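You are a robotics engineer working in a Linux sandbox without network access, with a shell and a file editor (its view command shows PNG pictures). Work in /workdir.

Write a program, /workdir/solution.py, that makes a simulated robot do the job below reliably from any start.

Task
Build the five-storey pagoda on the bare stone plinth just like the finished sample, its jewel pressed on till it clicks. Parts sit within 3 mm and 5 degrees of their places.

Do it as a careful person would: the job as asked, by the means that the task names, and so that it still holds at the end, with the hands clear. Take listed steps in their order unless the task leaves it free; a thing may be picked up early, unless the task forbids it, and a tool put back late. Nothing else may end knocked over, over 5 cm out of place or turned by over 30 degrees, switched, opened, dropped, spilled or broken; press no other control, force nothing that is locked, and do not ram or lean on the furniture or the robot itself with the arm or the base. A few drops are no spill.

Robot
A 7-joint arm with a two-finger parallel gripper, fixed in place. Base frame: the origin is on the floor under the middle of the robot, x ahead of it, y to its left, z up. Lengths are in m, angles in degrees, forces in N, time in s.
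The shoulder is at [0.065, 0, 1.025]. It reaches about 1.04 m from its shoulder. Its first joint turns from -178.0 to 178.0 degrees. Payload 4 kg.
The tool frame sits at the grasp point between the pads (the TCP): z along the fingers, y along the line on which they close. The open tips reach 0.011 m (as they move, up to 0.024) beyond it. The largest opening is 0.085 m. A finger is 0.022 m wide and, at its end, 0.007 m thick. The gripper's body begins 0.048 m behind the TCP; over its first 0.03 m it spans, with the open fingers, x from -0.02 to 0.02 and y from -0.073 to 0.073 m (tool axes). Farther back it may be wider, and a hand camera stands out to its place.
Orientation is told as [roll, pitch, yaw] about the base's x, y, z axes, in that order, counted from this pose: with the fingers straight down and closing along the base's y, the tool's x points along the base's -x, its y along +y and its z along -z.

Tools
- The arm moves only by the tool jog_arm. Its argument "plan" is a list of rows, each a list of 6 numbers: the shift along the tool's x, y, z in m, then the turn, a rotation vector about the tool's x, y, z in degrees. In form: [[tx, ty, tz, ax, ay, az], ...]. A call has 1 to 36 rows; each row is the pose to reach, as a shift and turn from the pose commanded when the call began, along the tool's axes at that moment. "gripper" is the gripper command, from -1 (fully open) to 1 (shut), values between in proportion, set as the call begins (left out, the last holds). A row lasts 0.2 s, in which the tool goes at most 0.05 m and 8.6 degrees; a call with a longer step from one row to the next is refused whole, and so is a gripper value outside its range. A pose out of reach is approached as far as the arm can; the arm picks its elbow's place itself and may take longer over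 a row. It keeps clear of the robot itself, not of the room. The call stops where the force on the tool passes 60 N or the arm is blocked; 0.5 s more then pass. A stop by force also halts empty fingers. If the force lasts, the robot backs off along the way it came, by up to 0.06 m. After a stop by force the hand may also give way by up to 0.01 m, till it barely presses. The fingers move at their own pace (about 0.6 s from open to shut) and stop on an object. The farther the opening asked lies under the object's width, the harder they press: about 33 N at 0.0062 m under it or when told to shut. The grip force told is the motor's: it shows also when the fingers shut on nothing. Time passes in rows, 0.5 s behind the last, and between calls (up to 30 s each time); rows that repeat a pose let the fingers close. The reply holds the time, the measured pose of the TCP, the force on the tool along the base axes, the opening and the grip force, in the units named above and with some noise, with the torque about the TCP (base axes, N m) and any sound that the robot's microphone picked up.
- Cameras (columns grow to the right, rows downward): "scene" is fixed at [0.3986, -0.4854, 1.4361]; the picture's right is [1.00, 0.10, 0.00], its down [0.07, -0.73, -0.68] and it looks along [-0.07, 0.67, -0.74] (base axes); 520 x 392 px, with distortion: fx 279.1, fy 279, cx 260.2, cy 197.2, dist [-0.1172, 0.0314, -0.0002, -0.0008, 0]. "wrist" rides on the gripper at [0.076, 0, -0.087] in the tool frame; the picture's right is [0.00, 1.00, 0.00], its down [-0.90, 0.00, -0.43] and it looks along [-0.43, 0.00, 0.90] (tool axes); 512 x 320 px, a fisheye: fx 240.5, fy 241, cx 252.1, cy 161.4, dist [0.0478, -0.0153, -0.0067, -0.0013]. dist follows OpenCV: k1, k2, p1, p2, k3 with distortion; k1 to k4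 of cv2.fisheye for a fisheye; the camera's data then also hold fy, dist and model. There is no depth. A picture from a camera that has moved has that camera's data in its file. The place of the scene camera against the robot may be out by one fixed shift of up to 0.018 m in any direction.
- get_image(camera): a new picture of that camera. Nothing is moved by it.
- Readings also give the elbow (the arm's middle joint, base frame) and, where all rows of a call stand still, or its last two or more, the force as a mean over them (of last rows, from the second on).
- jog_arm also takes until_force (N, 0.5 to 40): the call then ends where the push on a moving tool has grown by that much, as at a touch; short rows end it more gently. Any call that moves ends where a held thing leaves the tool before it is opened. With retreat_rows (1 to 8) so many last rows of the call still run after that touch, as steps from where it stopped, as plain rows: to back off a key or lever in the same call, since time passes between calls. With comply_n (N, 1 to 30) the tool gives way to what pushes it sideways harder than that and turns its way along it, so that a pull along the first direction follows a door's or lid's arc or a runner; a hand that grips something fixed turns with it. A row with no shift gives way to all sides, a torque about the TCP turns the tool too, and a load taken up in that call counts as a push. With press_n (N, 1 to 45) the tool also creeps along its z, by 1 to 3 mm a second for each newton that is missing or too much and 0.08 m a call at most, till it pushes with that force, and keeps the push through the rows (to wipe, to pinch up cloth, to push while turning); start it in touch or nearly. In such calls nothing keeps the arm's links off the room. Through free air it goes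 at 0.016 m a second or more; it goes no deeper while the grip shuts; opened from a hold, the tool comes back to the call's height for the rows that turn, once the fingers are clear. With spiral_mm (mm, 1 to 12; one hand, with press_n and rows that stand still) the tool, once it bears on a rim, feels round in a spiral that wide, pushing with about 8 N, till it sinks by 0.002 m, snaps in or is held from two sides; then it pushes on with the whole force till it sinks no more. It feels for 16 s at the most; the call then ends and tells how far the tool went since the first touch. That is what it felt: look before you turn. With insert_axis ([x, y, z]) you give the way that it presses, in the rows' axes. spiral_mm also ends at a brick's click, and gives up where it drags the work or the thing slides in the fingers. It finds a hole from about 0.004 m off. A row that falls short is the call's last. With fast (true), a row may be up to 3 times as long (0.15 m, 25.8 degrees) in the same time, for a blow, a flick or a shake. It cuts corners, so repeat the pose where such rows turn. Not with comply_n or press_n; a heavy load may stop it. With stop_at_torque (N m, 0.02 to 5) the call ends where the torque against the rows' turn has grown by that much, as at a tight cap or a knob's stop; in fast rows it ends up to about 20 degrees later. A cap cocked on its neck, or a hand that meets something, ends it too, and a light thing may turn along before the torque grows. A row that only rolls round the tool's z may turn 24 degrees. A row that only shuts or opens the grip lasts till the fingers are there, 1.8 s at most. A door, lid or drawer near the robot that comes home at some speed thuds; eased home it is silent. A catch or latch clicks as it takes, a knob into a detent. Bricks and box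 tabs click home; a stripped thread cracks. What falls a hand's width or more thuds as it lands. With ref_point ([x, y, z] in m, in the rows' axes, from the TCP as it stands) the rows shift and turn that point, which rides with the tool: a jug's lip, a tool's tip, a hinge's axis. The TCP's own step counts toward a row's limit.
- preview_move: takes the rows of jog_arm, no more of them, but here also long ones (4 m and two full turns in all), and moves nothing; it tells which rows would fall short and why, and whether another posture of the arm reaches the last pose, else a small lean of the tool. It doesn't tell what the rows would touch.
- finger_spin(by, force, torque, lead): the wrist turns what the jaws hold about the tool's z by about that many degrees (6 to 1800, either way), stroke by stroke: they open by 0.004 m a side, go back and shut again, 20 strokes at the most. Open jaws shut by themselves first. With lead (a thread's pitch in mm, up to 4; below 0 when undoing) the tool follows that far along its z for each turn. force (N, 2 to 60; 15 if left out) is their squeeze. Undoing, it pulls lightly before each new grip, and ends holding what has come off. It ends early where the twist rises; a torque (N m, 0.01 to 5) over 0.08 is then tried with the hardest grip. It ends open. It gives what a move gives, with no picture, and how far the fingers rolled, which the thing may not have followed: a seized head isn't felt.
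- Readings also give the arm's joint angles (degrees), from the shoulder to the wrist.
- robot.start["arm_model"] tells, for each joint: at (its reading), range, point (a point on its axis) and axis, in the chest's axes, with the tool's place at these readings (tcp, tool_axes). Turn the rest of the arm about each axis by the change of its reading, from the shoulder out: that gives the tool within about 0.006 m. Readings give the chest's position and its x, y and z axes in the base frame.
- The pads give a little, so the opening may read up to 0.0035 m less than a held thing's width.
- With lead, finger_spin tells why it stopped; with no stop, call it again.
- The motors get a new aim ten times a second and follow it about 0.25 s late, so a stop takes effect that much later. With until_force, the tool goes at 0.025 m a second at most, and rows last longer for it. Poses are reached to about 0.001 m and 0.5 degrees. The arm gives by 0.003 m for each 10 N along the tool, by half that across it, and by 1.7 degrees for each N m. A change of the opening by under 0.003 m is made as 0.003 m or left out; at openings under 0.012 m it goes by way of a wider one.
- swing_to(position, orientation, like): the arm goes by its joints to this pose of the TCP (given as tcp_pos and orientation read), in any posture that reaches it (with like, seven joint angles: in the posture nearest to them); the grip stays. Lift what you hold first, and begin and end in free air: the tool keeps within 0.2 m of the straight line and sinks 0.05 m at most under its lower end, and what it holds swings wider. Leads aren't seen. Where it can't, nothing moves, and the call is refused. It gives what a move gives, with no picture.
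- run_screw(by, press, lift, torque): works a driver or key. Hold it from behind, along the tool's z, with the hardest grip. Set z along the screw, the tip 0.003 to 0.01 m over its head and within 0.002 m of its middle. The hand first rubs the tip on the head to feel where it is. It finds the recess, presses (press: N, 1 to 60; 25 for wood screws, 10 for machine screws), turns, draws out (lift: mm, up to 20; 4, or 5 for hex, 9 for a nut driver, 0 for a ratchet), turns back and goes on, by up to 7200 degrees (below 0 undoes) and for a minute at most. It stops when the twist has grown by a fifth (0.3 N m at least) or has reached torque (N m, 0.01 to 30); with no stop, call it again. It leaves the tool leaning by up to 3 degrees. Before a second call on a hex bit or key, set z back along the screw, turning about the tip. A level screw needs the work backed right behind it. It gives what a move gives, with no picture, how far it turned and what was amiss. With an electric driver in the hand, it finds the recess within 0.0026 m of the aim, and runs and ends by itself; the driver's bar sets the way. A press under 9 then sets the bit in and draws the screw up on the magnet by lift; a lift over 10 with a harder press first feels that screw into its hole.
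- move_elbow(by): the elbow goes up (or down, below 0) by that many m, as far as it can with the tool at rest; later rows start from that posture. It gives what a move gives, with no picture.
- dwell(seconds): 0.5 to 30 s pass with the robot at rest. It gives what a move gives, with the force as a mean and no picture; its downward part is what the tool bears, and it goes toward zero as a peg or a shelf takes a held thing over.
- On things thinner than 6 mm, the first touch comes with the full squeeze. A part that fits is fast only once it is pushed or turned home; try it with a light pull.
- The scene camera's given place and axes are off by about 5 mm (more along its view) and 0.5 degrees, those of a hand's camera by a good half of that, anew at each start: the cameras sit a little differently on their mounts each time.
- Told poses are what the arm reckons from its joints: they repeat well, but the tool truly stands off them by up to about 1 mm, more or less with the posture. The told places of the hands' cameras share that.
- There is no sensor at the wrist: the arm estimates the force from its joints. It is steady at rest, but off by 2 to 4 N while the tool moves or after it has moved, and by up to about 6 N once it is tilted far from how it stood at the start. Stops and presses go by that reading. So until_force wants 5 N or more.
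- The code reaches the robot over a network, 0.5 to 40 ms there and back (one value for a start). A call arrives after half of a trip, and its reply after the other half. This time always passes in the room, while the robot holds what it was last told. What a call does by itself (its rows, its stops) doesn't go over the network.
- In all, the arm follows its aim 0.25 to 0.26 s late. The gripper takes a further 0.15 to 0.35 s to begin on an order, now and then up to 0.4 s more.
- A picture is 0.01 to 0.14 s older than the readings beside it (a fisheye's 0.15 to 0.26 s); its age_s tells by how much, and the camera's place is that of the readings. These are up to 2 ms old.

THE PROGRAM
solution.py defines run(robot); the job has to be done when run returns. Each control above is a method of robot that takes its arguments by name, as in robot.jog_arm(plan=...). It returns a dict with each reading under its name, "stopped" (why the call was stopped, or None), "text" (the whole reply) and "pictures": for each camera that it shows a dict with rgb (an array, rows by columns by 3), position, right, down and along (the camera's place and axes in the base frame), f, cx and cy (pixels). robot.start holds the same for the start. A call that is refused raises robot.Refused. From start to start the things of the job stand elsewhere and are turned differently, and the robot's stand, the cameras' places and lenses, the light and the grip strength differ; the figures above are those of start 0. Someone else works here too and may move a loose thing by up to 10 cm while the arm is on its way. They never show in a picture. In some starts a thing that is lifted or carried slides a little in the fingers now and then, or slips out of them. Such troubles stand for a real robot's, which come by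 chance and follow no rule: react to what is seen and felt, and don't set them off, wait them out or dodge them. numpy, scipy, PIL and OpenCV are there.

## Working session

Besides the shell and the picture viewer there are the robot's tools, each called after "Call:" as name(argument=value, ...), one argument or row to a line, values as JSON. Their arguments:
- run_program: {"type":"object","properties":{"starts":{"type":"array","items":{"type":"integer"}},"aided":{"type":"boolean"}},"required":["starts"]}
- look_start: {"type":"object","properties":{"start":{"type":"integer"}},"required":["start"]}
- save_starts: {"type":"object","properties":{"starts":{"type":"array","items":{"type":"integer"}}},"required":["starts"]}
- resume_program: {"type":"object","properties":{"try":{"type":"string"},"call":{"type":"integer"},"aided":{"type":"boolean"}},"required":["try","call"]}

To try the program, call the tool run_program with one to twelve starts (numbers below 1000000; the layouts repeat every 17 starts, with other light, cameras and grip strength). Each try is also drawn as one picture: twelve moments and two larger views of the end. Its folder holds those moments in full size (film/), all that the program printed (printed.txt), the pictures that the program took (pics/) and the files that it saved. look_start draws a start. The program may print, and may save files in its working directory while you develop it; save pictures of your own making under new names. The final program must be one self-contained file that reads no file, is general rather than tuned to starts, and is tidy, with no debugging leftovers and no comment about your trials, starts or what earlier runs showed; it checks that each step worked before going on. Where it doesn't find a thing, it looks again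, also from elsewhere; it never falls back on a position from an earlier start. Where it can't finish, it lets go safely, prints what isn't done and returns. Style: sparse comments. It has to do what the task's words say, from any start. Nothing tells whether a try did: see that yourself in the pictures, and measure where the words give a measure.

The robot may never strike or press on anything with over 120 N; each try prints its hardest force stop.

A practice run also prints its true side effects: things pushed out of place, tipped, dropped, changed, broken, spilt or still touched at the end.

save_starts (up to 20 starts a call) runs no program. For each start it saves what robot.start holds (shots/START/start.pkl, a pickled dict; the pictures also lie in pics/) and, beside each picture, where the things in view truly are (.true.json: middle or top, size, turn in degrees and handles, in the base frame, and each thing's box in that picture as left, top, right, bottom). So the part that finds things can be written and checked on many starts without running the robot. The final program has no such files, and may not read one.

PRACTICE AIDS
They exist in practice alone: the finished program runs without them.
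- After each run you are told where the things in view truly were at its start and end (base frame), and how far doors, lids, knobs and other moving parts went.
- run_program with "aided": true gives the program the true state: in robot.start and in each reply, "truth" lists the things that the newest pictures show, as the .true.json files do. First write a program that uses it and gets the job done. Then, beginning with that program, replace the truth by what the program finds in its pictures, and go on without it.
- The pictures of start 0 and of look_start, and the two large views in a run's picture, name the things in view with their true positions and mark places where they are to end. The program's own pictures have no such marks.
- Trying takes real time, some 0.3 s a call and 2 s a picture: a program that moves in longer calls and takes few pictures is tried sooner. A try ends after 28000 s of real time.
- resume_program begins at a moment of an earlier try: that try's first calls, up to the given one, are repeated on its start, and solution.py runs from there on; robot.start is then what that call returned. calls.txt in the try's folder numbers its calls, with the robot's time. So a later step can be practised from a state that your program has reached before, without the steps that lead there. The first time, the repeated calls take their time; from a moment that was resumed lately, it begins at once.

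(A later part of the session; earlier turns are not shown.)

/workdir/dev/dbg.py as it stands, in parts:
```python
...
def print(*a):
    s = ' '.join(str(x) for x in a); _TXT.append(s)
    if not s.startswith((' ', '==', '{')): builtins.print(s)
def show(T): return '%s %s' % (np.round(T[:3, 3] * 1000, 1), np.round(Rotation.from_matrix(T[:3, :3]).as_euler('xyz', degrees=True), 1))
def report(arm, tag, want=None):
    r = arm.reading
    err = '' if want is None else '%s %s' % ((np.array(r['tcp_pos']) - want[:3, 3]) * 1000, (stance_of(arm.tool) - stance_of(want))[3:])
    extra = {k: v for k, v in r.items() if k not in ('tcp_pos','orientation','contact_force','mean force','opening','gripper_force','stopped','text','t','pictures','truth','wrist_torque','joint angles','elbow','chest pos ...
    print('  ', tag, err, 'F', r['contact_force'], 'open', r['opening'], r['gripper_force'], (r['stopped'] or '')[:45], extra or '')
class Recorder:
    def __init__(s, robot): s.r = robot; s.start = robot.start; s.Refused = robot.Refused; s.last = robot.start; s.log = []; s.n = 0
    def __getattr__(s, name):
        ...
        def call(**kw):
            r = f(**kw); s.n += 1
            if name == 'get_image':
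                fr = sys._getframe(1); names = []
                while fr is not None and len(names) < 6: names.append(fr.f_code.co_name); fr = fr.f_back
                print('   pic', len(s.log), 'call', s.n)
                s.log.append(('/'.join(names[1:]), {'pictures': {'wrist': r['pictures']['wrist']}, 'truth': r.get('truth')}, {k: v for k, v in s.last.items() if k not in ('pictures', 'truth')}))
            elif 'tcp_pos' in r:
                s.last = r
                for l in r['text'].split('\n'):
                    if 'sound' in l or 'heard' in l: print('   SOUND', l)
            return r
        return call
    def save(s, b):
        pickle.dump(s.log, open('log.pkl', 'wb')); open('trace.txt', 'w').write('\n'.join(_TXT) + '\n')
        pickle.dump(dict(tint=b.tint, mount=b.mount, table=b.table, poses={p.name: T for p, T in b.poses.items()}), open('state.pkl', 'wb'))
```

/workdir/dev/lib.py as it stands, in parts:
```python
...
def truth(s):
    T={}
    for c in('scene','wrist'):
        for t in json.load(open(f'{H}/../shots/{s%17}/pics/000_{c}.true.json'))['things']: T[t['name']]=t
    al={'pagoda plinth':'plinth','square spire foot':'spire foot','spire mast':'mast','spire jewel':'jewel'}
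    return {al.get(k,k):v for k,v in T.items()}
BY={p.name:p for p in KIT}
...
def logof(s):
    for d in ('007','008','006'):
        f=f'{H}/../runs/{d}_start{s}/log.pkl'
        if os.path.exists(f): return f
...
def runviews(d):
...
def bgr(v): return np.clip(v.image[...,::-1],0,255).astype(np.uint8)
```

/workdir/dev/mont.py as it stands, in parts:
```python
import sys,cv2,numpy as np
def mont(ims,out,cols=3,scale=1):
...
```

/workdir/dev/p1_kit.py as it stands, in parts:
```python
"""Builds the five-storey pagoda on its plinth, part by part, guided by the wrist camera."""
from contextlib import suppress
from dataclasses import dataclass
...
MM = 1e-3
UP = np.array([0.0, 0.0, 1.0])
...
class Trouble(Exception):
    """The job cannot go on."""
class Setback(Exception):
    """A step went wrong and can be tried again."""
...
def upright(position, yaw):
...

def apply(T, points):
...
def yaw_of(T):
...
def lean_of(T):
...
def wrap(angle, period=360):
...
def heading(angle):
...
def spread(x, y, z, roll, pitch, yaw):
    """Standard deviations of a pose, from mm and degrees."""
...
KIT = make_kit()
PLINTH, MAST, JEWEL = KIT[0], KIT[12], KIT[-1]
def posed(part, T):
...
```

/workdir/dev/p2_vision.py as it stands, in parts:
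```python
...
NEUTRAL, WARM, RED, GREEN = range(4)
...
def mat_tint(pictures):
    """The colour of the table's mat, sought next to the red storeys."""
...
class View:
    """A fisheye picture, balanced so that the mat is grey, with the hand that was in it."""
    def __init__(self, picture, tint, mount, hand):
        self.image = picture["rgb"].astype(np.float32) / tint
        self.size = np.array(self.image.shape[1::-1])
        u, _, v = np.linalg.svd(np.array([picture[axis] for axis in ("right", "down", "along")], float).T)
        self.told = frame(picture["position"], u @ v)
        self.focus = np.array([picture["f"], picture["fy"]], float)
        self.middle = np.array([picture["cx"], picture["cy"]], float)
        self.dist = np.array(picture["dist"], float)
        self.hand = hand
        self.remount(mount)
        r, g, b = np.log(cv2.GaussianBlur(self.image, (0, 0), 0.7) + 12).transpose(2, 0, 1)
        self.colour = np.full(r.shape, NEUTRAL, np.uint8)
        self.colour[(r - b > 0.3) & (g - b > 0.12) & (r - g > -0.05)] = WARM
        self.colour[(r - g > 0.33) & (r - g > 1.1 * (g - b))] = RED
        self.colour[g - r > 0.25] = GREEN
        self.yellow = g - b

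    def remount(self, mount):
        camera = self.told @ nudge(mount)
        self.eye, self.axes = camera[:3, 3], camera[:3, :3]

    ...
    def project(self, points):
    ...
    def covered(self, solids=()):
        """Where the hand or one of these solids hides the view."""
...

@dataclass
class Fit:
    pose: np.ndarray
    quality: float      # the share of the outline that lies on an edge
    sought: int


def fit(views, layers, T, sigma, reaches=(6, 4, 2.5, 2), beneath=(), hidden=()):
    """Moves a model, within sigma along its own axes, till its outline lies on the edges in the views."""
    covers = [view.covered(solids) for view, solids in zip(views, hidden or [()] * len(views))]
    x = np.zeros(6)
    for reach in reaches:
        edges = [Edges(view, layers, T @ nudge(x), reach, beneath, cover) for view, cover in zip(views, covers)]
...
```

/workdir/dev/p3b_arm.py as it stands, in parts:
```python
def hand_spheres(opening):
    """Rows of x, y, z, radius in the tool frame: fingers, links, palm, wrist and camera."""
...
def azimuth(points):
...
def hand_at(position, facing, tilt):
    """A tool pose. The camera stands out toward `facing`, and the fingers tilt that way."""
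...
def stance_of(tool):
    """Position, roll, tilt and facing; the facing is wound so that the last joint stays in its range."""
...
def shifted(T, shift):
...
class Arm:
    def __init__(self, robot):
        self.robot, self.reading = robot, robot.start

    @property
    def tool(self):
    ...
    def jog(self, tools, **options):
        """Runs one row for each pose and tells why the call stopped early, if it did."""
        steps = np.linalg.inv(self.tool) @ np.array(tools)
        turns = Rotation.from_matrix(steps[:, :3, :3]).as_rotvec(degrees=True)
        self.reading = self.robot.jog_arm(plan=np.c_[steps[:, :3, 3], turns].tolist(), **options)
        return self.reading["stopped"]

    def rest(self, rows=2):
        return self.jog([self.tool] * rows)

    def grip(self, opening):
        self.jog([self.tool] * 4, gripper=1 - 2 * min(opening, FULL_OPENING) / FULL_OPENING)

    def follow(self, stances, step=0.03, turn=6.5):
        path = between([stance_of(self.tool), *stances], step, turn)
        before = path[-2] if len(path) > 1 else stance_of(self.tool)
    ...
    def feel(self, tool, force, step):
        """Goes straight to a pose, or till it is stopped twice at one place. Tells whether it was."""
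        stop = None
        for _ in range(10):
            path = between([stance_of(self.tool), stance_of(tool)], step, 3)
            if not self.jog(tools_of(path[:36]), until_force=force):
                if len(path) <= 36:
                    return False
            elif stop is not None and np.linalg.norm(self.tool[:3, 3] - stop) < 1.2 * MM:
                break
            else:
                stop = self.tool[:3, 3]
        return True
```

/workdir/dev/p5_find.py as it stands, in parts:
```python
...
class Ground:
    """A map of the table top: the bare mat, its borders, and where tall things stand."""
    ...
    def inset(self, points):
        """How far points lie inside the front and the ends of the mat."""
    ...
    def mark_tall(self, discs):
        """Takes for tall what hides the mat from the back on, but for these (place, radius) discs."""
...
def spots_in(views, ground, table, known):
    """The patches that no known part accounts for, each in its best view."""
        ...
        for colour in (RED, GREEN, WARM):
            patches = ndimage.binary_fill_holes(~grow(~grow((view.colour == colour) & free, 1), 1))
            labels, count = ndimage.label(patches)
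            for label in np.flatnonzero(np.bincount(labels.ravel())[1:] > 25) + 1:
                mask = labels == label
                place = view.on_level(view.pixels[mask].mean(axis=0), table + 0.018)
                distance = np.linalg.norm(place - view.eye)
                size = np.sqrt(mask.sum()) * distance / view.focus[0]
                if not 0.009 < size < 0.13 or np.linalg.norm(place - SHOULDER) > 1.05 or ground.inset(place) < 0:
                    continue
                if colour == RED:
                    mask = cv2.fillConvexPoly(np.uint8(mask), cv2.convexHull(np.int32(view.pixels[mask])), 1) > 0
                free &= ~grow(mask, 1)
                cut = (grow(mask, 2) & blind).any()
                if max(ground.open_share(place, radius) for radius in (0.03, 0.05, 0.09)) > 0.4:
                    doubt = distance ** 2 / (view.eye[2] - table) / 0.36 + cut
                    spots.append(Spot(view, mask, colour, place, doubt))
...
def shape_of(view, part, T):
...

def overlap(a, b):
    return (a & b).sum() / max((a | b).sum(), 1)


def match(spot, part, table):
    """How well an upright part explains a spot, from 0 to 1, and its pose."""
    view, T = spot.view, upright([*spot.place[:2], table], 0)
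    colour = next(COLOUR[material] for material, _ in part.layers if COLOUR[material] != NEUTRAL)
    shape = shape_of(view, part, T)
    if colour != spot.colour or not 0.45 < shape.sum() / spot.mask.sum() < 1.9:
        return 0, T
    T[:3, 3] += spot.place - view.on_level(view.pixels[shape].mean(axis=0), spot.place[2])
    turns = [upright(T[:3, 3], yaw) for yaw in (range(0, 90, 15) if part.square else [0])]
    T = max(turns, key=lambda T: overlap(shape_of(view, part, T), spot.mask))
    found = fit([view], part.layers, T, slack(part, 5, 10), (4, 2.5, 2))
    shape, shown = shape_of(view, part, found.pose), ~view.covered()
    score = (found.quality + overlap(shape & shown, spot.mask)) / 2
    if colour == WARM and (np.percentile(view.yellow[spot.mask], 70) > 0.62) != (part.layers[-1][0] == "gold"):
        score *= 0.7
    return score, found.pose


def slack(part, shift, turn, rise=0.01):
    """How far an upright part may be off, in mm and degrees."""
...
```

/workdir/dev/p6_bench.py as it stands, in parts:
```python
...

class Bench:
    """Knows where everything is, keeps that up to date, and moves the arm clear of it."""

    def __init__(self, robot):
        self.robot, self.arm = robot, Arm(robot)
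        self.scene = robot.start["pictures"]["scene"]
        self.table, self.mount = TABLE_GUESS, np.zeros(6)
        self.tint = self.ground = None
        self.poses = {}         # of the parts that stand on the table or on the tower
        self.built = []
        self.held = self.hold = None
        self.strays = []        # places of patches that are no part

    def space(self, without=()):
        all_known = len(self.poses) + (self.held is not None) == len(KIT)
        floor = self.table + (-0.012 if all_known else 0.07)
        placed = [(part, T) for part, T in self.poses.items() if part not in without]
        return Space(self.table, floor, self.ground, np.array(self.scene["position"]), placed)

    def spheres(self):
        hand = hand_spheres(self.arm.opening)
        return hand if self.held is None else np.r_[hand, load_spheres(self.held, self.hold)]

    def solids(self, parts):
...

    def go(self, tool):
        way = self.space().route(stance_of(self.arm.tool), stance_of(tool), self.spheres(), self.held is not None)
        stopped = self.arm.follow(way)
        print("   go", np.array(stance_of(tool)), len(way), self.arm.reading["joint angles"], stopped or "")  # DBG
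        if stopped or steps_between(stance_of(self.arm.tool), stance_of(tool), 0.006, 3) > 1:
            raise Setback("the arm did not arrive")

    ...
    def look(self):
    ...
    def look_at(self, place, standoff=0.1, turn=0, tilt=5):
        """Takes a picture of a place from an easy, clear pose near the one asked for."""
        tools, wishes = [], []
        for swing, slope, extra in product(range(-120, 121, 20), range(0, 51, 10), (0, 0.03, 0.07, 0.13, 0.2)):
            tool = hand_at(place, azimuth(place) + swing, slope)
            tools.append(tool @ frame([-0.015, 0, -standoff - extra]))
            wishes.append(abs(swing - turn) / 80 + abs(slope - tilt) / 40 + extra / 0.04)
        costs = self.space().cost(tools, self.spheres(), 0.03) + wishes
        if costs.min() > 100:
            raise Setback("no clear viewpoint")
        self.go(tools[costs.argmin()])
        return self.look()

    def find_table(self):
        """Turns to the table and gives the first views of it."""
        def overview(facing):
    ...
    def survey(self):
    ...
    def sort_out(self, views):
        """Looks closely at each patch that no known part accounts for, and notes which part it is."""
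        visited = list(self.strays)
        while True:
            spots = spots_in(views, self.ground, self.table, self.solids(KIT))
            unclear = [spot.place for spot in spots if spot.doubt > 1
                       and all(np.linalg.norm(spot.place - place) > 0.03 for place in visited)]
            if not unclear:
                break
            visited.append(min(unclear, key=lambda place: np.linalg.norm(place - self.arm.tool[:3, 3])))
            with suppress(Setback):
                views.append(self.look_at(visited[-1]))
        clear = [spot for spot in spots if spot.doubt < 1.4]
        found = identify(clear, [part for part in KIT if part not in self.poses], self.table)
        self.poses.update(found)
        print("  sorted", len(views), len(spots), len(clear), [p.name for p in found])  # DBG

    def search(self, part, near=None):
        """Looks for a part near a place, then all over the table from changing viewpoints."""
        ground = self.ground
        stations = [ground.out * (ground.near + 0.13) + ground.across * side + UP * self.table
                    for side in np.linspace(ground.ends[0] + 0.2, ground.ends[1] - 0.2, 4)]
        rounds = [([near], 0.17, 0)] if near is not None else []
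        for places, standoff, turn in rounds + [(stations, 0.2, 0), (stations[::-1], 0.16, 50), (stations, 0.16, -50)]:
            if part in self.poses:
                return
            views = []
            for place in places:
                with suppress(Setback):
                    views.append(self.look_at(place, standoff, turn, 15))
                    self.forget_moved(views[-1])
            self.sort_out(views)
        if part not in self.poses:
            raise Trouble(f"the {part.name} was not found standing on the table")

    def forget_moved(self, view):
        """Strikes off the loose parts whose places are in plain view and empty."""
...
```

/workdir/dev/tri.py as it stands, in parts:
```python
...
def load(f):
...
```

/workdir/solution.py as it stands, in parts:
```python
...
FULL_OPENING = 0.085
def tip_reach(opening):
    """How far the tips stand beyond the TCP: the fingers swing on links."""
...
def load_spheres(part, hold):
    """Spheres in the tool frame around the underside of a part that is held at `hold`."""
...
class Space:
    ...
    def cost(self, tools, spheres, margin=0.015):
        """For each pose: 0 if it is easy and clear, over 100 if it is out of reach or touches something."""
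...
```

```bash
cd /workdir; python - <<'E'
import sys; sys.path.insert(0,'dev')
from lib import *
S,V=runviews('runs/013_start0')
for i in (108,):
    v=V[i][1]; p=v.project(np.array([0.795,0.0175,0.7286+0.016])).astype(int)
    L=pickle.load(open('runs/013_start0/log.pkl','rb')); im=L[i][1]['pictures']['wrist']['rgb']
    print(p); print(im[p[1]-6,p[0]-14:p[0]+14]); print(im[60,60],im[150,250],S['tint'])
# rim slivers
G=Ground([v for t,v in V[:15]],S['table'])
P={BY[k]:T for k,T in S['poses'].items()}
tr=truth(0)
known=[s for p in KIT for _,s in posed(p,upright([*(tr[p.name]['centre'][:2] if p.name in tr else (0.341,0.442)),S['table']],tr[p.name]['yaw'] if p.name in tr else 0))]
for sp in spots_in([v for t,v in V[:15]],G,S['table'],known):
    print(sp.place,sp.colour,sp.mask.sum(),'inset %.3f'%G.inset(sp.place),'doubt %.2f'%sp.doubt,'thick',ndimage.distance_transform_edt(sp.mask).max())
for k,t in tr.items(): print(k,'%.3f'%G.inset(np.array(t['centre'])),end='; ')
E
```

```text
[413 111]
[[ 68  52  23]
 [ 72  56  22]
 [ 71  52  17]
 [ 96  77  43]
 [156 141 108]
 [188 178 146]
 [235 229 203]
 [242 238 221]
 [239 238 224]
 [231 235 223]
 [235 238 230]
 [231 233 228]
 [232 233 228]
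 [235 234 227]
 [236 233 229]
 [235 234 228]
 [232 232 226]
 [232 231 228]
 [237 237 234]
 [238 239 232]
 [233 230 220]
 [144 138 129]
 [139 137 130]
 [141 142 139]
 [143 144 141]
 [146 148 147]
 [148 149 151]
 [150 153 152]]
[126 122 116] [114 116 120] [0.97 1.   1.02]
plinth 0.153; largest storey 0.300; largest roof 0.179; large storey 0.083; large roof 0.161; medium storey 0.053; medium roof 0.174; small storey 0.049; small roof 0.198; smallest storey 0.106; smallest roof 0.192; spire foot 0.038; mast 0.048; lotus collar 0.037; nine-ring sleeve 0.035; flame ornament 0.042; 
```

```bash
cd /workdir; cat dev/t2.py; grep "^   go" runs/013_start0/trace.txt | head -32 | cut -c1-50
```

```text
import sys; sys.path.insert(0,'dev')
from lib import *
ims=[]
for s in map(int,sys.argv[1:]):
    t0=time.time()
    V=[v for t,v in oldviews(logof(s))]
    G=Ground(V,0.73); t1=time.time()
    S=spots_in(V,G,0.73,[]); t2=time.time()
    T=truth(s)
    print('== start',s,'facing %.1f near %.3f'%(G.facing,G.near),G.ends,len(S))
    for sp in S:
        M=[(match(sp,p,0.73),p) for p in KIT]; M.sort(key=lambda m:-m[0][0])
        (sc,P),p=M[0]
        tn=min(T,key=lambda n:np.hypot(*(np.array(T[n]['centre'][:2])-P[:2,3]))); e=np.hypot(*(np.array(T[tn]['centre'][:2])-P[:2,3]))
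        if e>0.02: tn='?'
        bad=tn!=p.name and not(tn=='?' and p.name not in T)
        if bad or sc<0.7 or sc-M[1][0][0]<0.1 or e>0.005 and tn!='?' or sp.doubt>1: print('  ','BAD' if bad else '   ',tn,'|',p.name,'%.2f'%sc,'|',M[1][1].name,'%.2f'%M[1][0][0],'err %.1f doubt %.2f'%(e*1000,sp.doubt),sp.place,sp.mask.sum(),sp.colour,V.index(sp.view))
    F=identify(S,KIT,0.73)
    print('  missing',[p.name for p in KIT if p not in F],'wrong',[p.name for p in F if p.name in T and np.hypot(*(np.array(T[p.name]['centre'][:2])-F[p][:2,3]))>0.006],'t %.1f %.1f %.1f'%(t1-t0,t2-t1,time.time()-t2))
    G.mark_tall([(P[:3,3],p.radius) for p,P in F.items()])
    im=np.zeros(G.bare.shape+(3,),np.uint8); im[G.seen]=40; im[G.inset(G.cells)>0]+=40; im[G.bare]=(200,120,60); im[G.room<0]=(0,0,255)
    for p,P in F.items(): cv2.circle(im,tuple(int(x) for x in ((P[:2,3]+1.2)/0.005)[::-1]),int(p.radius/0.005),(0,255,0),1)
    ims.append(im[200:,120:][::-1,::-1])
mont(ims,'/tmp/m%s.png'%sys.argv[1],3,1)
   go [ 0.26  0.45  0.85  0.    0.   66.19] 1 [67.
   go [ 0.23  0.56  0.85  0.    0.   73.62] 1 [74.
   go [ 0.27  0.62  0.84  0.   10.   71.31] 1 [72.
   go [ 0.45  0.4   0.85  0.    0.   45.51] 1 [49.
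   go [ 0.55  0.21  0.85  0.    0.   23.33] 1 [30.
   go [ 0.61  0.1   0.85  0.    0.   10.37] 1 [19.
   go [ 0.71  0.18  0.84  0.   10.   15.82] 1 [22.
   go [ 0.33  0.37  0.85  0.    0.   54.08] 1 [58.
   go [ 0.36  0.41  0.85  0.    0.   54.37] 1 [57.
   go [ 0.39  0.31  0.85  0.    0.   43.4 ] 1 [48.
   go [ 0.24  0.53  0.85  0.    0.   70.99] 1 [71.
   go [  0.47   0.4    0.84   0.     0.   126.09] 
   go [ 0.46  0.38  0.84  0.   10.   86.09] 1 [35.
   go [ 0.43  0.41  0.84  0.   10.    6.09] 1 [67.
   go [  0.45   0.42   0.84   0.     0.   -33.91] 
   go [ 0.35  0.41  0.85  0.    0.   55.34] 1 [60.
   go [ 0.33  0.38  0.85  0.    0.   54.75] 1 [61.
   go [ 0.25  0.54  0.85  0.    0.   70.8 ] 1 [73.
   go [ 0.54  0.19  0.85  0.    0.   21.77] 1 [32.
   go [ 0.61  0.1   0.85  0.    0.   10.37] 1 [21.
   go [ 0.23  0.46  0.85  0.    0.   69.88] 1 [72.
   go [ 0.65  0.14  0.92  0.   10.   13.15] 1 [24.
   go [ 0.45  0.32  0.92  0.   10.   39.62] 1 [50.
   go [ 0.26  0.51  0.92  0.   10.   68.7 ] 1 [71.
   go [ 0.07  0.68  0.91  0.   20.   89.38] 1 [88.
   go [ 0.47  0.6   0.83  0.   21.   27.1 ] 3 [69.
   go [ 0.4   0.42  0.81  0.   20.7  32.43] 3 [67.
   go [ 0.44  0.36  0.81  0.   20.7  32.43] 1 [52.
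   go [ 0.45  0.41  0.81  0.   20.7  32.52] 1 [57.
   go [ 0.37  0.53  0.84  0.    0.   46.13] 1 [62.
   go [ 0.38  0.41  0.85  0.    0.   32.52] 3 [57.
   go [ 0.43  0.34  0.85  0.    0.   32.52] 1 [49.
```

```bash
cd /workdir; python - <<'E'
f='dev/p2_vision.py'; s=open(f).read()
old=s[s.index("        r, g, b = np.log(cv2.GaussianBlur(self.image, (0, 0), 0.7) + 12)"):s.index("    def remount")]
new='''        self.sort_colours()
        self.image[self.glare()] = 235, 200, 90
        self.sort_colours()

    def sort_colours(self):
        r, g, b = np.log(cv2.GaussianBlur(self.image, (0, 0), 0.7) + 12).transpose(2, 0, 1)
        self.colour = np.full(r.shape, NEUTRAL, np.uint8)
        self.colour[(r - b > 0.3) & (g - b > 0.12) & (r - g > -0.05)] = WARM
        self.colour[(r - g > 0.33) & (r - g > 1.1 * (g - b))] = RED
        self.colour[g - r > 0.25] = GREEN
        self.yellow = g - b

    def glare(self):
        """Where gold shines white: small bright patches that border on deep yellow."""
        light = self.image[..., 1]
        labels, count = ndimage.label((light > max(185, 1.3 * np.median(light))) & (self.colour == NEUTRAL))
        around = cv2.dilate(labels.astype(np.float32), np.ones((7, 7), np.uint8)).astype(int) * (labels == 0)
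        border, golden = (np.bincount(around[where], minlength=count + 1) for where in (around > 0, self.yellow > 0.5))
        shines = (golden > 0.08 * border) & (np.bincount(labels.ravel()) < 3000) & (np.arange(count + 1) > 0)
        return shines[labels]

'''
s=s.replace(old,new); open(f,'w').write(s)
E
cat > /tmp/t.py <<'E'
import sys; sys.path.insert(0,'dev')
from lib import *
L=pickle.load(open('runs/013_start0/log.pkl','rb')); S=pickle.load(open('runs/013_start0/state.pkl','rb'))
ims=[]
def tr(t,r,l,tint):
    v=View(r['pictures']['wrist'],tint,np.zeros(6),[]); ch=np.abs(v.image-r['pictures']['wrist']['rgb']/tint).max(2)>3
    im=bgr(v).copy(); im[ch]=(255,0,255); return ch.sum(),im
out=[tr(*x,S['tint']) for x in L[:150:3]]
for s in range(1,17):
    L=pickle.load(open(logof(s),'rb')); tint=mat_tint([r['pictures']['wrist']['rgb'] for t,r,l in L if t=='over'])
    o=[tr(*x,tint) for x in L]; out.append(max(o,key=lambda x:x[0]))
out.sort(key=lambda x:-x[0]); print([o[0] for o in out]); mont([o[1] for o in out[:15]],'/tmp/m.png',3,0.9)
E
python /tmp/t.py
```

```text
[np.int64(406), np.int64(348), np.int64(337), np.int64(335), np.int64(316), np.int64(202), np.int64(195), np.int64(153), np.int64(112), np.int64(105), np.int64(70), np.int64(62), np.int64(51), np.int64(41), np.int64(37), np.int64(21), np.int64(18), np.int64(13), np.int64(12), np.int64(12), np.int64(11), np.int64(11), np.int64(7), np.int64(6), np.int64(5), np.int64(5), np.int64(5), np.int64(4), np.int64(3), np.int64(3), np.int64(3), np.int64(2), np.int64(2), np.int64(1), np.int64(1), np.int64(1), np.int64(1), np.int64(1), np.int64(1), np.int64(0), np.int64(0), np.int64(0), np.int64(0), np.int64(0), np.int64(0), np.int64(0), np.int64(0), np.int64(0), np.int64(0), np.int64(0), np.int64(0), np.int64(0), np.int64(0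), np.int64(0), np.int64(0), np.int64(0), np.int64(0), np.int64(0), np.int64(0), np.int64(0), np.int64(0), np.int64(0), np.int64(0), np.int64(0), np.int64(0), np.int64(0)]
```

View /tmp/m.png

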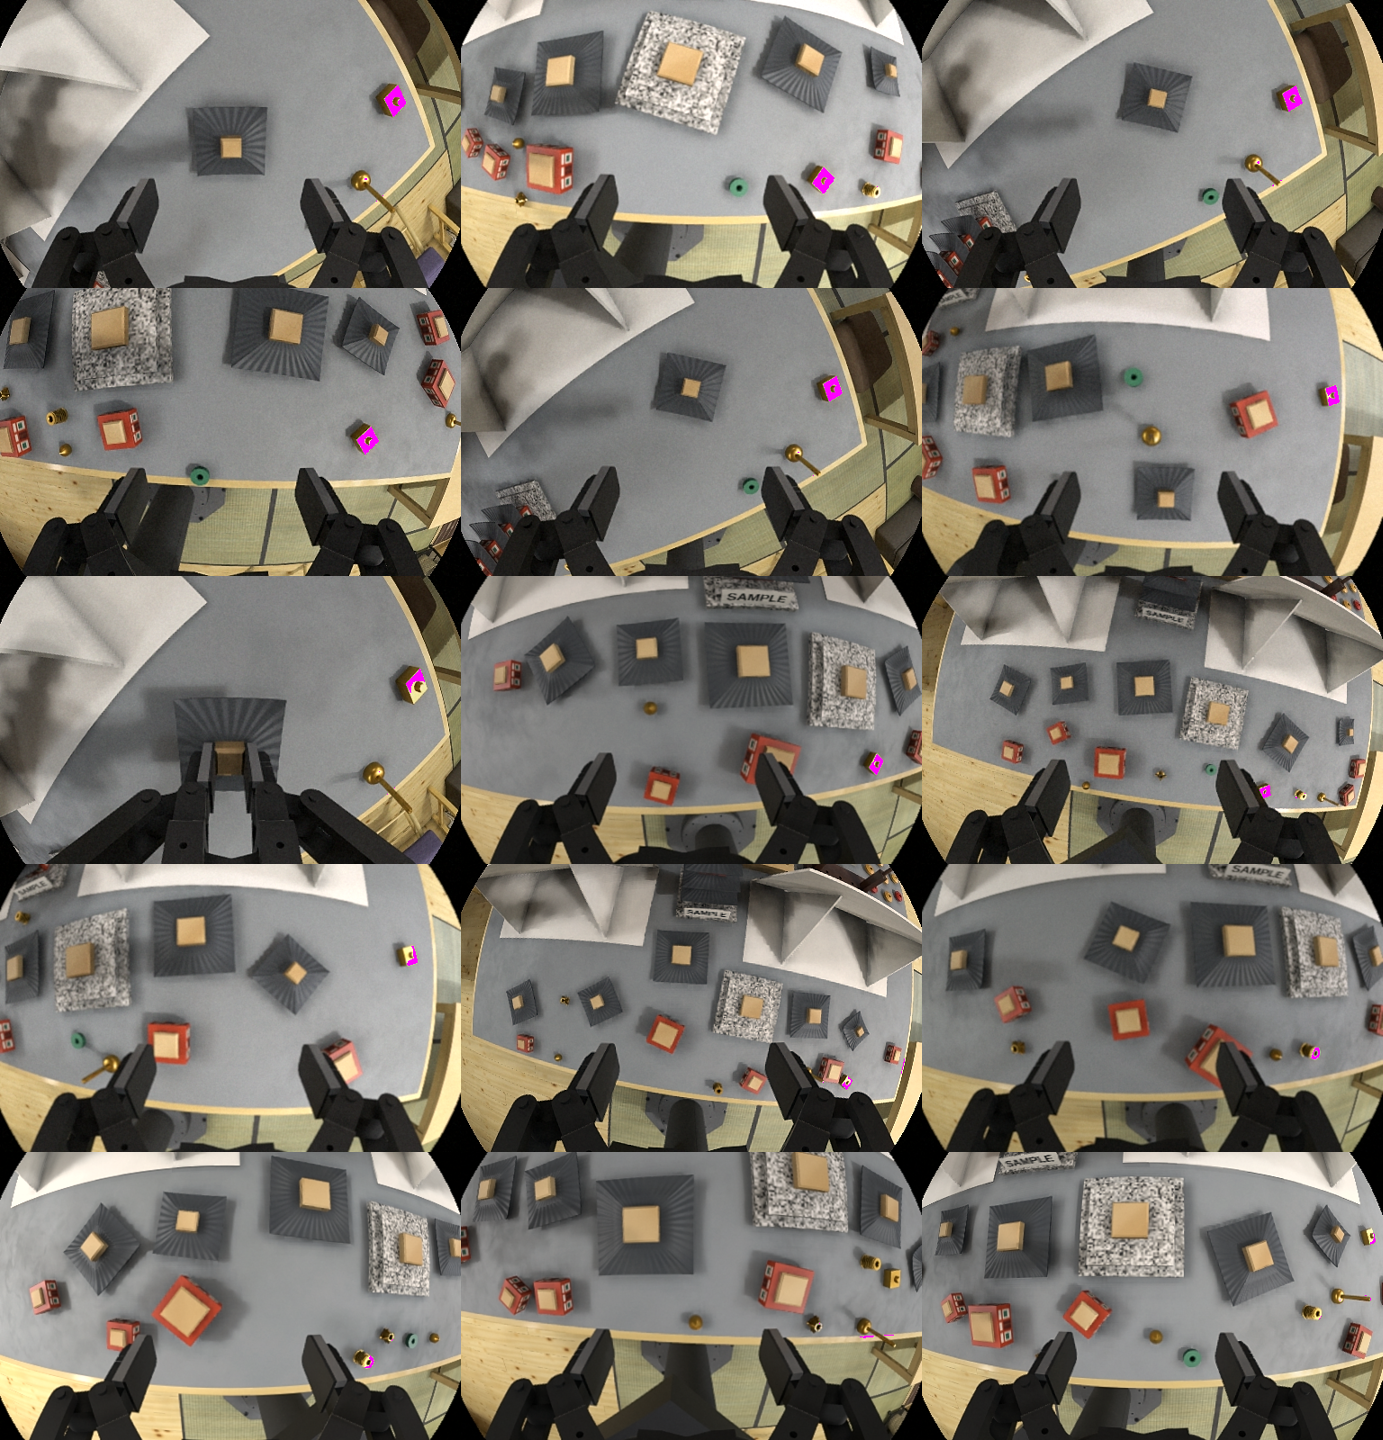

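```bash
cd /workdir; cp -r dev /tmp/dev_013; cat > dev/p7_job.py <<'E'
# ---------------------------------------------------------------- building

def grip_at(part, T, facing, tilt):
    """The tool pose that holds a part with the lowest corner of the pads at its floor."""
    tool = hand_at([0, 0, 0], facing, tilt)
    behind = max(4, 11 - 12 * np.sin(np.radians(tilt))) * MM
    corner = T[:3, 3] + UP * part.floor - heading(facing) * behind
    return shifted(tool, corner + tool[:3, 0] * 11 * MM - tool[:3, 2] * tip_reach(part.grip))


def grip_facings(part, T):
    return yaw_of(T) + part.grip_turn + np.arange(0, 360, 90 if part.square else 15)


class Builder(Bench):
    HOVER = 0.078

    def seat(self):
        """Where the next part belongs, and how far it has to be lowered over the top of the tower."""
        below = self.built[-1]
        position = apply(self.poses[below], UP * below.rise)
        top = max(solid[:, 2].max() for solid in self.solids(self.built))
        return upright(position, yaw_of(self.poses[PLINTH])), top - position[2]

    def plan_grip(self, part):
        """The tilt, the facings on the table and on the tower, and the opening that suit both ends best."""
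        seat, depth = self.seat()
        ends = (self.poses[part], self.space([part]), self.HOVER), (seat, self.space([part, *self.built]), depth + 0.02)
        plans = []
        for tilt, spare in product(range(0, 57, 7), (0.02, 0.01)):
            spheres, total, facings = hand_spheres(part.grip + spare), tilt / 20 + 0.01 / spare, []
            for T, space, rise in ends:
                options = grip_facings(part, T)
                tools = [grip_at(part, T, facing, tilt) for facing in options]
                costs = sum(space.cost([shifted(tool, UP * rise * share) for tool in tools], spheres) for share in (0, 1))
                costs += np.abs(wrap(options - azimuth(T[:3, 3]))) / 150
                total += costs.min()
                facings.append(options[costs.argmin()])
            plans.append((total, tilt, *facings, part.grip + spare))
        print("  plan", np.array(min(plans)))  # DBG
        if min(plans)[0] > 250:
            raise Trouble(f"the hand cannot get at the {part.name}")
        return min(plans)[1:]

    def lost(self, part, why):
        self.hint = self.poses.pop(part)[:3, 3]
        return Setback(f"the {part.name} {why}")

    def recheck(self, part, view, shift):
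        """Refines a loose part's pose, or strikes it off if it is no longer there."""
        found = fit([view], part.layers, self.poses[part], slack(part, shift, shift), (2 + shift, 3, 2))
        filled = filled_share(view, part, found.pose, self.solids(other for other in KIT if other is not part))
        print("  fit", show(found.pose), "%.2f %.2f" % (found.quality, filled), found.sought)  # DBG
        if found.quality < 0.4 or filled < 0.6:
            raise self.lost(part, "is not where it was")
        self.poses[part] = found.pose

    def pick(self, part):
        """Takes a part off the table and gives the yaw that it is to be placed with."""
        arm = self.arm
        tilt, facing, place_facing, opening = self.plan_grip(part)
        turn = facing - yaw_of(self.poses[part])

        def grip():
            return grip_at(part, self.poses[part], yaw_of(self.poses[part]) + turn, tilt)

        self.go(shifted(grip(), UP * self.HOVER))
        view = self.look()
        self.recheck(part, view, 4)
        self.forget_moved(view)
        self.check_surroundings(part, view)
        arm.grip(opening)
        arm.follow([stance_of(shifted(grip(), UP * (self.HOVER - 0.012)))])
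        if arm.feel(shifted(grip(), UP * 0.008), 8, 0.005) or arm.feel(grip(), 8, 0.003):
            raise self.lost(part, "has something in the fingers' way")
        report(arm, "down", grip())  # DBG
        self.recheck(part, self.look(), 2)
        arm.grip(0)
        report(arm, "shut")  # DBG
        if abs(arm.opening - part.grip) > 0.003:
            raise self.lost(part, "was not gripped")
        tool, T = arm.tool, self.poses.pop(part)
        centred = T[:3, 3] - tool[:3, 1] * ((T[:3, 3] - tool[:3, 3]) @ tool[:3, 1])
        T = upright(centred, stance_of(tool)[5] - turn)
        sight = fit([self.look()], part.layers, T, spread(1, 1, 1, 1, 1, 0.5), (4, 2.5, 2))
        print("  sight", show(np.linalg.inv(T) @ sight.pose), "%.2f" % sight.quality, sight.sought)  # DBG
        self.load = Load(part, T, np.linalg.inv(tool) @ T, np.linalg.inv(tool) @ sight.pose, sight.quality)
        arm.follow([stance_of(shifted(tool, UP * 0.04))], 0.012)
        return place_facing - turn

    def check_hold(self):
        """Looks at the part in the fingers, allows for a slide, and gives the view."""
        load, tool = self.load, self.arm.tool
        part = load.part
        self.check_grip()
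        view = self.look()
        pads = upright(apply(tool @ load.hold, UP * (part.floor + 0.006)), stance_of(tool)[5])
        layers = posed(part, np.linalg.inv(pads) @ tool @ load.sight)
        fits = []
        for drop in np.r_[0, np.arange(0.003, part.height - part.floor, 0.003)]:
            fits.append(fit([view], layers, shifted(pads, -UP * drop), spread(0.03, 0.3, 2, 0.03, 1, 0.03), (4, 2.5, 2)))
            if fits[-1].quality > 0.85 * load.quality:
                break
        best = max(fits, key=lambda found: found.quality)
        slide = (pads - best.pose)[2, 3]
        print("  hold slide %.1f lean %.1f" % (slide * 1000, lean_of(best.pose)), "%.2f/%.2f" % (best.quality, load.quality), len(fits), self.arm.opening)  # DBG
        if abs(slide) > 0.0015 and best.quality > 0.6 * load.quality:
            lower = np.linalg.inv(tool) @ shifted(tool, -UP * slide)
            load.hold, load.sight = lower @ load.hold, lower @ load.sight
        if best.quality < 0.5 * load.quality or lean_of(best.pose) > 4:
            raise Setback(f"the {part.name} turned in the fingers")
        return view

    def measure_top(self, views, hidden=(), shift=3):
        """Refines the pose of the tower's top (one part, or the mast with what is on it), if it is seen."""
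        start = min(len(self.built) - 1, KIT.index(MAST))
        top = self.built[start:]
        base = self.poses[top[0]]
        layers = [layer for part in top for layer in posed(part, np.linalg.inv(base) @ self.poses[part])]
        beneath = [layer for part in self.built[max(0, start - 4):start] for layer in posed(part, self.poses[part])]
        sigma = spread(shift, shift, 0.5, 0.5, 0.5, 0.01) if top[0] is MAST else slack(top[0], shift, shift, 1)
        found = fit(views, layers, base, sigma, (2 * shift, 4, 2.5, 2), beneath, hidden)
        print("  top", show(found.pose), "%.2f" % found.quality, found.sought, "was", show(base))  # DBG
        if found.quality < 0.4:
            return False
        for part in top:
            self.poses[part] = found.pose @ np.linalg.inv(base) @ self.poses[part]
        return True

    def sight_tower(self, part, tool, depth):
        """Holds the part beside the tower, left and right, and measures the top from there."""
        facing = stance_of(tool)[5]
        back = np.abs(part.layers[0][1][:, :2]).max() + (0.012 if part.kind in ("storey", "roof", "foot") else 0)
        first = np.sign((self.arm.tool - tool)[:3, 3] @ heading(facing + 90)) or 1
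        views, hidden = [], []
        for side in (first, -first):
            tools = [shifted(tool, UP * (depth + rise) - heading(facing) * back * share + heading(facing + 90) * side * aside)
                     for rise in (0.025, 0.05) for share in (1, 0.6) for aside in (0.05, 0.035, 0.02, 0)]
            self.go(tools[np.argmin(self.space().cost(tools, self.spheres()) + 0.2 * np.arange(len(tools)))])
            views.append(self.check_hold())
            hidden.append([solid for _, solid in posed(part, self.arm.tool @ self.load.hold)])
        if not self.measure_top(views, hidden):
            self.tower_in_doubt = True
            raise Setback("the top of the tower was not seen in its place")

    def aim_for(self, part):
        """The next seat, drawn toward the plinth's axis as far as the joint's play allows."""
        seat, depth = self.seat()
        if part.kind in ("bead", "jewel"):
            seat[:2, 3] = apply(self.poses[MAST], UP * MAST.height)[:2]
            return seat, depth
        off_axis = (self.poses[PLINTH] - seat)[:3, 3] * [1, 1, 0]
        play = (0.9 if part.kind == "roof" else 0.25) * MM
        return shifted(seat, off_axis * min(1, play / (np.linalg.norm(off_axis) + 1e-9))), depth

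    def lower(self, target):
        """Feels down to a pose, going where the chamfers lead. Gives the height that is left."""
        arm, aim = self.arm, target
        for force in (6, 10, 14):
            arm.feel(shifted(aim, -UP * 0.004), force, 0.002)
            report(arm, "in", target)  # DBG
            left = arm.tool[2, 3] - target[2, 3]
            if left < 0.002 or self.load.part is JEWEL:
                break
            aim = shifted(arm.tool, -UP * left)
        return left

    def place(self, part, yaw):
        arm = self.arm
        quarter = yaw - yaw_of(self.poses[PLINTH])

        def tool_for(seat):
            return upright(seat[:3, 3], yaw_of(seat) + quarter) @ np.linalg.inv(self.load.hold)

        for _ in range(3):
            seat, depth = self.seat()
            self.sight_tower(part, tool_for(seat), depth)
            seat, depth = self.aim_for(part)
            target = tool_for(seat)
            self.go(shifted(target, UP * (depth + 0.018)))
            arm.follow([stance_of(shifted(target, UP * (depth + 0.007)))], 0.005)
            report(arm, "entry", shifted(target, UP * (depth + 0.007)))  # DBG
            left = self.lower(target)
            self.check_grip()
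            if part is JEWEL:  # DBG
                for force in (10, 15, 20, 25, 30, 35, 40):  # DBG
                    arm.feel(shifted(arm.tool, -UP * 0.02), force, 0.001)  # DBG
                    report(arm, "press %d" % force, target)  # DBG
                    if "click" in arm.reading["text"]:  # DBG
                        print(arm.reading)  # DBG
                        break  # DBG
                break  # DBG
            if left < 0.0028:
                break
            arm.follow([stance_of(shifted(arm.tool, UP * (depth + 0.015)))], 0.01)
        else:
            raise Setback(f"the {part.name} did not go on")
        T = arm.tool @ self.load.hold
        self.poses[part], self.load = upright([*T[:2, 3], seat[2, 3]], yaw_of(T)), None
        self.built.append(part)
        arm.grip(part.grip + 0.016)
        arm.follow([stance_of(shifted(arm.tool, UP * (max(depth, part.height) + 0.025)))], 0.012)
        arm.grip(FULL_OPENING)
        if not self.measure_top([self.look()]):
            self.tower_in_doubt = True

    def inspect_tower(self):
        """Looks at the tower's top from both sides. A top part that is gone is struck off."""
        top = self.built[-1]
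        place = apply(self.poses[top], UP * top.height)
        views = [self.look_at(place, 0.07, turn, 10) for turn in (-50, 50)]
        self.tower_in_doubt = False
        if self.measure_top(views, shift=5):
            return
        self.built.pop()
        if self.built and not self.measure_top(views):
            self.built.append(top)
            raise Trouble("the tower is not as it was built")
        raise self.lost(top, "is not in its place")

    def put_back(self):
        """Sets the held part down where it was taken."""
        arm, load = self.arm, self.load
        target = load.origin @ np.linalg.inv(load.hold)
        self.go(shifted(target, UP * 0.05))
        arm.feel(shifted(target, -UP * 0.03), 6, 0.003)
        report(arm, "put back", target)  # DBG

    def free_hand(self):
        """Puts down what is still held, opens the fingers and lifts them clear."""
        arm = self.arm
        if self.load is not None:
            with suppress(Setback):
                self.check_grip()
                self.put_back()
            self.hint, self.load = np.r_[arm.tool[:2, 3], self.table], None
        if arm.reading["gripper_force"] > 5:
            arm.grip(arm.opening + 0.016)
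        arm.follow([stance_of(shifted(arm.tool, UP * max(0.02, self.table + 0.125 - arm.tool[2, 3])))], 0.015)
        arm.grip(FULL_OPENING)

    def next_step(self):
        if self.tower_in_doubt:
            self.inspect_tower()
        for part in KIT[len(self.built):]:
            self.search(part)
        self.built = self.built or [PLINTH]
        part = KIT[len(self.built)]
        self.robot.snapshot(self)  # DBG
        print("==", part.name, self.arm.reading["t"])  # DBG
        self.place(part, self.pick(part))

    def build(self):
        self.survey()
        for part, T in self.poses.items():  # DBG
            print("   ", part.name, show(T))  # DBG
        setbacks = Counter()
        while len(self.built) < len(KIT):
            try:
                self.next_step()
            except Setback as setback:
                setbacks[len(self.built)] += 1
                if setbacks[len(self.built)] > 3:  # DBG
                    raise Trouble(setback) from None  # DBG
                if setbacks[len(self.built)] > 8:
                    raise Trouble(setback) from None
                print(f"Trying again: {setback}.")
                self.free_hand()


def run(robot):
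    robot = Recorder(robot)  # DBG
    builder = Builder(robot)
    try:
        builder.build()
    except (Trouble, Setback, robot.Refused) as trouble:
        print(f"Stopped: {trouble}.")
    finally:  # DBG
        robot.save(builder)  # DBG
E
python - <<'E'
f='dev/p1_kit.py'; s=open(f).read()
s=s.replace("from contextlib import suppress","from collections import Counter\nfrom contextlib import suppress"); open(f,'w').write(s)
f='dev/p5_find.py'; s=open(f).read()
s=s.replace('''def overlap(a, b):''','''def filled_share(view, part, T, others):
    """How much of a part's shape shows colour; 1 if the shape is mostly hidden."""
    shape = shape_of(view, part, T)
    shown = shape & ~view.covered(others)
    return (view.colour[shown] != NEUTRAL).mean() if shown.sum() > 0.5 * shape.sum() else 1.0


def overlap(a, b):''')
s=s.replace("or ground.inset(place) < 0:","or ground.inset(place) < 0.008:")
open(f,'w').write(s)
f='dev/p6_bench.py'; s=open(f).read()
s=s.replace('''class Bench:
''','''@dataclass
class Load:
    """A part in the fingers."""
    part: Part
    origin: np.ndarray  # its pose on the table
    hold: np.ndarray    # its pose in the tool frame
    sight: np.ndarray   # the same, as the camera makes it out
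    quality: float      # of that sight


class Bench:
''')
s=s.replace('''        self.held = self.hold = None
        self.strays = []        # places of patches that are no part
''','''        self.load = None
        self.hint = None        # where a lost part is likely to be
        self.strays = []        # places of patches that are no part
        self.tower_in_doubt = False
''')
s=s.replace("(self.held is not None) == len(KIT)","(self.load is not None) == len(KIT)")
s=s.replace("hand if self.held is None else np.r_[hand, load_spheres(self.held, self.hold)]","hand if self.load is None else np.r_[hand, load_spheres(self.load.part, self.load.hold)]")
s=s.replace("self.spheres(), self.held is not None)","self.spheres(), self.load is not None)")
s=s.replace('''        if stopped or steps_between''','''        self.check_grip()
        if stopped or steps_between''')
s=s.replace('''    def go(self, tool):''','''    def check_grip(self):
        if self.load is not None and (self.arm.dropped or self.arm.opening < self.load.part.grip - 0.004):
            raise Setback(f"the {self.load.part.name} slipped out")

    def go(self, tool):
        self.check_grip()''')
s=s.replace("abs(slope - tilt) / 40","abs(slope - tilt) / 25")
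s=s.replace('''        visited = list(self.strays)
''','''        visited = [view.aim for view in views]
''')
s=s.replace('''        self.go(tools[costs.argmin()])
        return self.look()''','''        self.go(tools[costs.argmin()])
        view = self.look()
        if standoff <= 0.1:
            view.aim = place
        return view''')
s=s.replace('''    def search(self, part, near=None):
        """Looks for a part near a place, then all over the table from changing viewpoints."""''','''    def search(self, part):
        """Looks for a part where it was lost, then all over the table from changing viewpoints."""''')
s=s.replace("rounds = [([near], 0.17, 0)] if near is not None else []","rounds = [([self.hint], 0.17, 0)] if self.hint is not None else []")
s=s[:s.index("            shape = shape_of(view, part, T)\n            hidden")]+'''            if filled_share(view, part, T, self.solids(other for other in KIT if other is not part)) < 0.35:
                print("  moved", part.name)  # DBG
                self.hint = self.poses.pop(part)[:3, 3]

    def check_surroundings(self, part, view):
        """Strikes off all loose parts if something new stands near this one."""
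        place = self.poses[part][:3, 3]
        for spot in spots_in([view], self.ground, self.table, self.solids(KIT)):
            print("  stray", spot.place, spot.mask.sum(), spot.doubt)  # DBG
            if np.linalg.norm(spot.place - place) < part.radius + 0.08 and not near_any(spot.place, self.strays):
                self.strays.append(spot.place)
                self.poses, self.hint = {known: self.poses[known] for known in self.built}, None
                raise Setback(f"something new stands near the {part.name}")


'''
s=s.replace('''            unclear = [spot.place for spot in spots if spot.doubt > 1
                       and all(np.linalg.norm(spot.place - place) > 0.03 for place in visited)]''','''            unclear = [spot.place for spot in spots if spot.doubt > 1 and not near_any(spot.place, visited)]''')
s=s.replace("visited = [view.aim for view in views]","visited = [view.aim for view in views if view.aim is not None]")
s=s.replace('''@dataclass
class Load:''','''def near_any(place, others):
    return any(np.linalg.norm(place - other) < 0.03 for other in others)


@dataclass
class Load:''')
open(f,'w').write(s)
f='dev/p2_vision.py'; s=open(f).read()
s=s.replace("        self.hand = hand\n","        self.hand, self.aim = hand, None\n"); open(f,'w').write(s)
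f='dev/p3b_arm.py'; s=open(f).read()
s=s.replace('''        self.robot, self.reading = robot, robot.start
''','''        self.robot, self.reading = robot, robot.start
        self.dropped = False    # whether a thing has left the fingers since they last shut or opened
''')
s=s.replace('''        return self.reading["stopped"]

    def rest(self, rows=2):
        return self.jog([self.tool] * rows)
''','''        self.dropped |= "left the tool" in (self.reading["stopped"] or "")
        return self.reading["stopped"]
''')
s=s.replace('''/ FULL_OPENING)

    def follow''','''/ FULL_OPENING)
        self.dropped = False

    def follow''')
s=s.replace('''            elif stop is not None and np.linalg.norm(self.tool[:3, 3] - stop) < 1.2 * MM:''','''            elif self.dropped or stop is not None and np.linalg.norm(self.tool[:3, 3] - stop) < 1.2 * MM:''')
open(f,'w').write(s)
f='dev/dbg.py'; s=open(f).read()
s=s.replace("s.log = []; s.n = 0","s.log = []; s.n = globals().get('CALL0', 0); s.snaps = {}")
s=s.replace("    def save(s, b):",'''    def snapshot(s, b):
        g = {k: v for k, v in vars(b.ground).items() if k not in ('cells', 'room')}
        s.snaps[s.n] = pickle.dumps(dict(scene={k: v for k, v in b.scene.items() if k != 'rgb'}, tint=b.tint, mount=b.mount, table=b.table, ground=g, poses={p.name: T for p, T in b.poses.items()}, built=len(b.built), hint=b.hint))
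        print('  snap', s.n)
    def save(s, b):
        pickle.dump(s.snaps, open('snaps.pkl', 'wb'))''')
s=s.replace("'pictures': {'wrist': r['pictures']['wrist']}, 'truth': r.get('truth')}","'pictures': {'wrist': r['pictures']['wrist']}, 'truth': r.get('truth'), 'poses': {p.name: T.copy() for p, T in B[0].poses.items()}, 'built': len(B[0].built), 'load': B[0].load and (B[0].load.part.name, B[0].load.hold, B[0].load.sight, B[0].load.quality)}")
s+='''B = []
_init = Bench.__init__
def _new(self, robot): _init(self, robot); B.append(self)
Bench.__init__ = _new
'''
open(f,'w').write(s)
E
cat > dev/resume.py <<'E'
# usage: python dev/resume.py runs/X call [extra.py]  -> builds solution.py that goes on from that snapshot
import sys,pickle,zlib,base64,subprocess
S=pickle.load(open(sys.argv[1]+'/snaps.pkl','rb')); n=int(sys.argv[2])
open('/tmp/res.py','w').write('''import zlib,base64
CALL0=%d
_S=pickle.loads(zlib.decompress(base64.b64decode(%r)))
_init2=Bench.__init__
def _new2(self,robot):
    robot.start=dict(robot.start,pictures=dict(scene=_S['scene'])); _init2(self,robot)
Bench.__init__=_new2
def _survey(self):
    by={p.name:p for p in KIT}
    self.tint,self.mount,self.table,self.hint=_S['tint'],_S['mount'],_S['table'],_S['hint']
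    self.poses={by[k]:T for k,T in _S['poses'].items()}; self.built=KIT[:_S['built']]
    g=self.ground=Ground.__new__(Ground); vars(g).update(_S['ground'])
    marks=np.arange(-g.HALF,g.HALF,g.CELL); g.cells=np.stack(np.meshgrid(marks,marks,[self.table],indexing="ij"),axis=-1)[:,:,0]
    g.mark_tall([(T[:3,3],p.radius) for p,T in self.poses.items()])
Bench.survey=_survey
'''%(n,base64.b64encode(zlib.compress(S[n])).decode()))
subprocess.run(['python','dev/build.py','/tmp/res.py']+sys.argv[3:])
E
python - <<'E'
import sys; sys.path.insert(0,'dev')
from lib import *
S,V=runviews('runs/013_start0')
G=Ground([v for t,v in V[:25]],S['table'])
S['poses']['mast']=upright([0.6955,0.0335,S['table']],0)
sc=pickle.load(open('shots/0/start.pkl','rb'))['pictures']['scene']
g={k:v for k,v in vars(G).items() if k not in('cells','room')}
print(list(S['poses']))
pickle.dump({394:pickle.dumps(dict(S,scene={k:v for k,v in sc.items() if k!='rgb'},ground=g,built=12,hint=None))},open('/tmp/snaps.pkl','wb'))
E
python dev/resume.py /tmp 394
```

```text
['jewel', 'plinth', 'lotus collar', 'flame ornament', 'nine-ring sleeve', 'largest storey', 'largest roof', 'large storey', 'large roof', 'medium storey', 'medium roof', 'small storey', 'small roof', 'smallest storey', 'smallest roof', 'spire foot', 'mast']
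1355 lines
```

Call:
resume_program(
  try="013_start0",
  call=394,
)

```text
start 0: the program ran to its end; ended at 813 s after 121 calls; force stops 0; side effects: pagoda flame is still touched; picture: runs/015_start0/film.png
truly, at the start (base frame, m): pagoda plinth middle [0.459, 0.412, 0.746], turned -58.0 degrees; largest storey middle [0.474, 0.602, 0.749], turned -63.0 degrees; largest roof middle [0.371, 0.534, 0.744], turned -44.0 degrees; large storey middle [0.594, 0.181, 0.745], turned 46.0 degrees; large roof middle [0.573, 0.311, 0.744], turned -30.0 degrees; medium storey middle [0.834, 0.079, 0.745], turned 104.0 degrees; medium roof middle [0.153, 0.74, 0.744], turned -70.0 degrees; small storey middle [0.264, 0.457, 0.745], turned 116.0 degrees; small roof middle [0.281, 0.649, 0.744], turned -176.0 degrees; smallest storey middle [0.229, 0.57, 0.745], turned -155.0 degrees; smallest roof middle [0.739, 0.192, 0.744], turned -87.0 degrees; square spire foot middle [0.795, 0.017, 0.741], turned 135.0 degrees; spire mast middle [0.696, 0.033, 0.766], turned 162.0 degrees; lotus collar middle [0.635, 0.077, 0.735], turned 115.0 degrees; nine-ring sleeve middle [0.379, 0.325, 0.742], turned -24.0 degrees; flame ornament middle [0.314, 0.398, 0.738], turned 43.0 degrees
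truly, at the end (base frame, m): pagoda plinth middle [0.458, 0.412, 0.746], turned -57.0 degrees; largest storey middle [0.458, 0.412, 0.769], turned -57.0 degrees; largest roof middle [0.459, 0.413, 0.796], turned -57.0 degrees; large storey middle [0.458, 0.413, 0.814], turned 33.0 degrees; large roof middle [0.458, 0.413, 0.837], turned -58.0 degrees; medium storey middle [0.458, 0.413, 0.855], turned 122.0 degrees; medium roof middle [0.457, 0.413, 0.878], turned -148.0 degrees; small storey middle [0.457, 0.413, 0.895], turned 122.0 degrees; small roof middle [0.457, 0.413, 0.919], turned 122.0 degrees; smallest storey middle [0.457, 0.413, 0.936], turned 123.0 degrees; smallest roof middle [0.456, 0.413, 0.96], turned -57.0 degrees; square spire foot middle [0.457, 0.413, 0.974], turned 123.0 degrees; spire mast middle [0.457, 0.413, 1.014], turned -151.0 degrees; nine-ring sleeve middle [0.457, 0.414, 1.014], turned 38.0 degrees; flame ornament middle [0.315, 0.397, 0.738], turned 43.0 degrees; spire jewel middle [0.342, 0.441, 0.739], turned -65.0 degrees
Trying again: the flame ornament was not gripped.
Trying again: the flame ornament was not gripped.
Trying again: the flame ornament was not gripped.
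Stopped: the flame ornament was not gripped.
```

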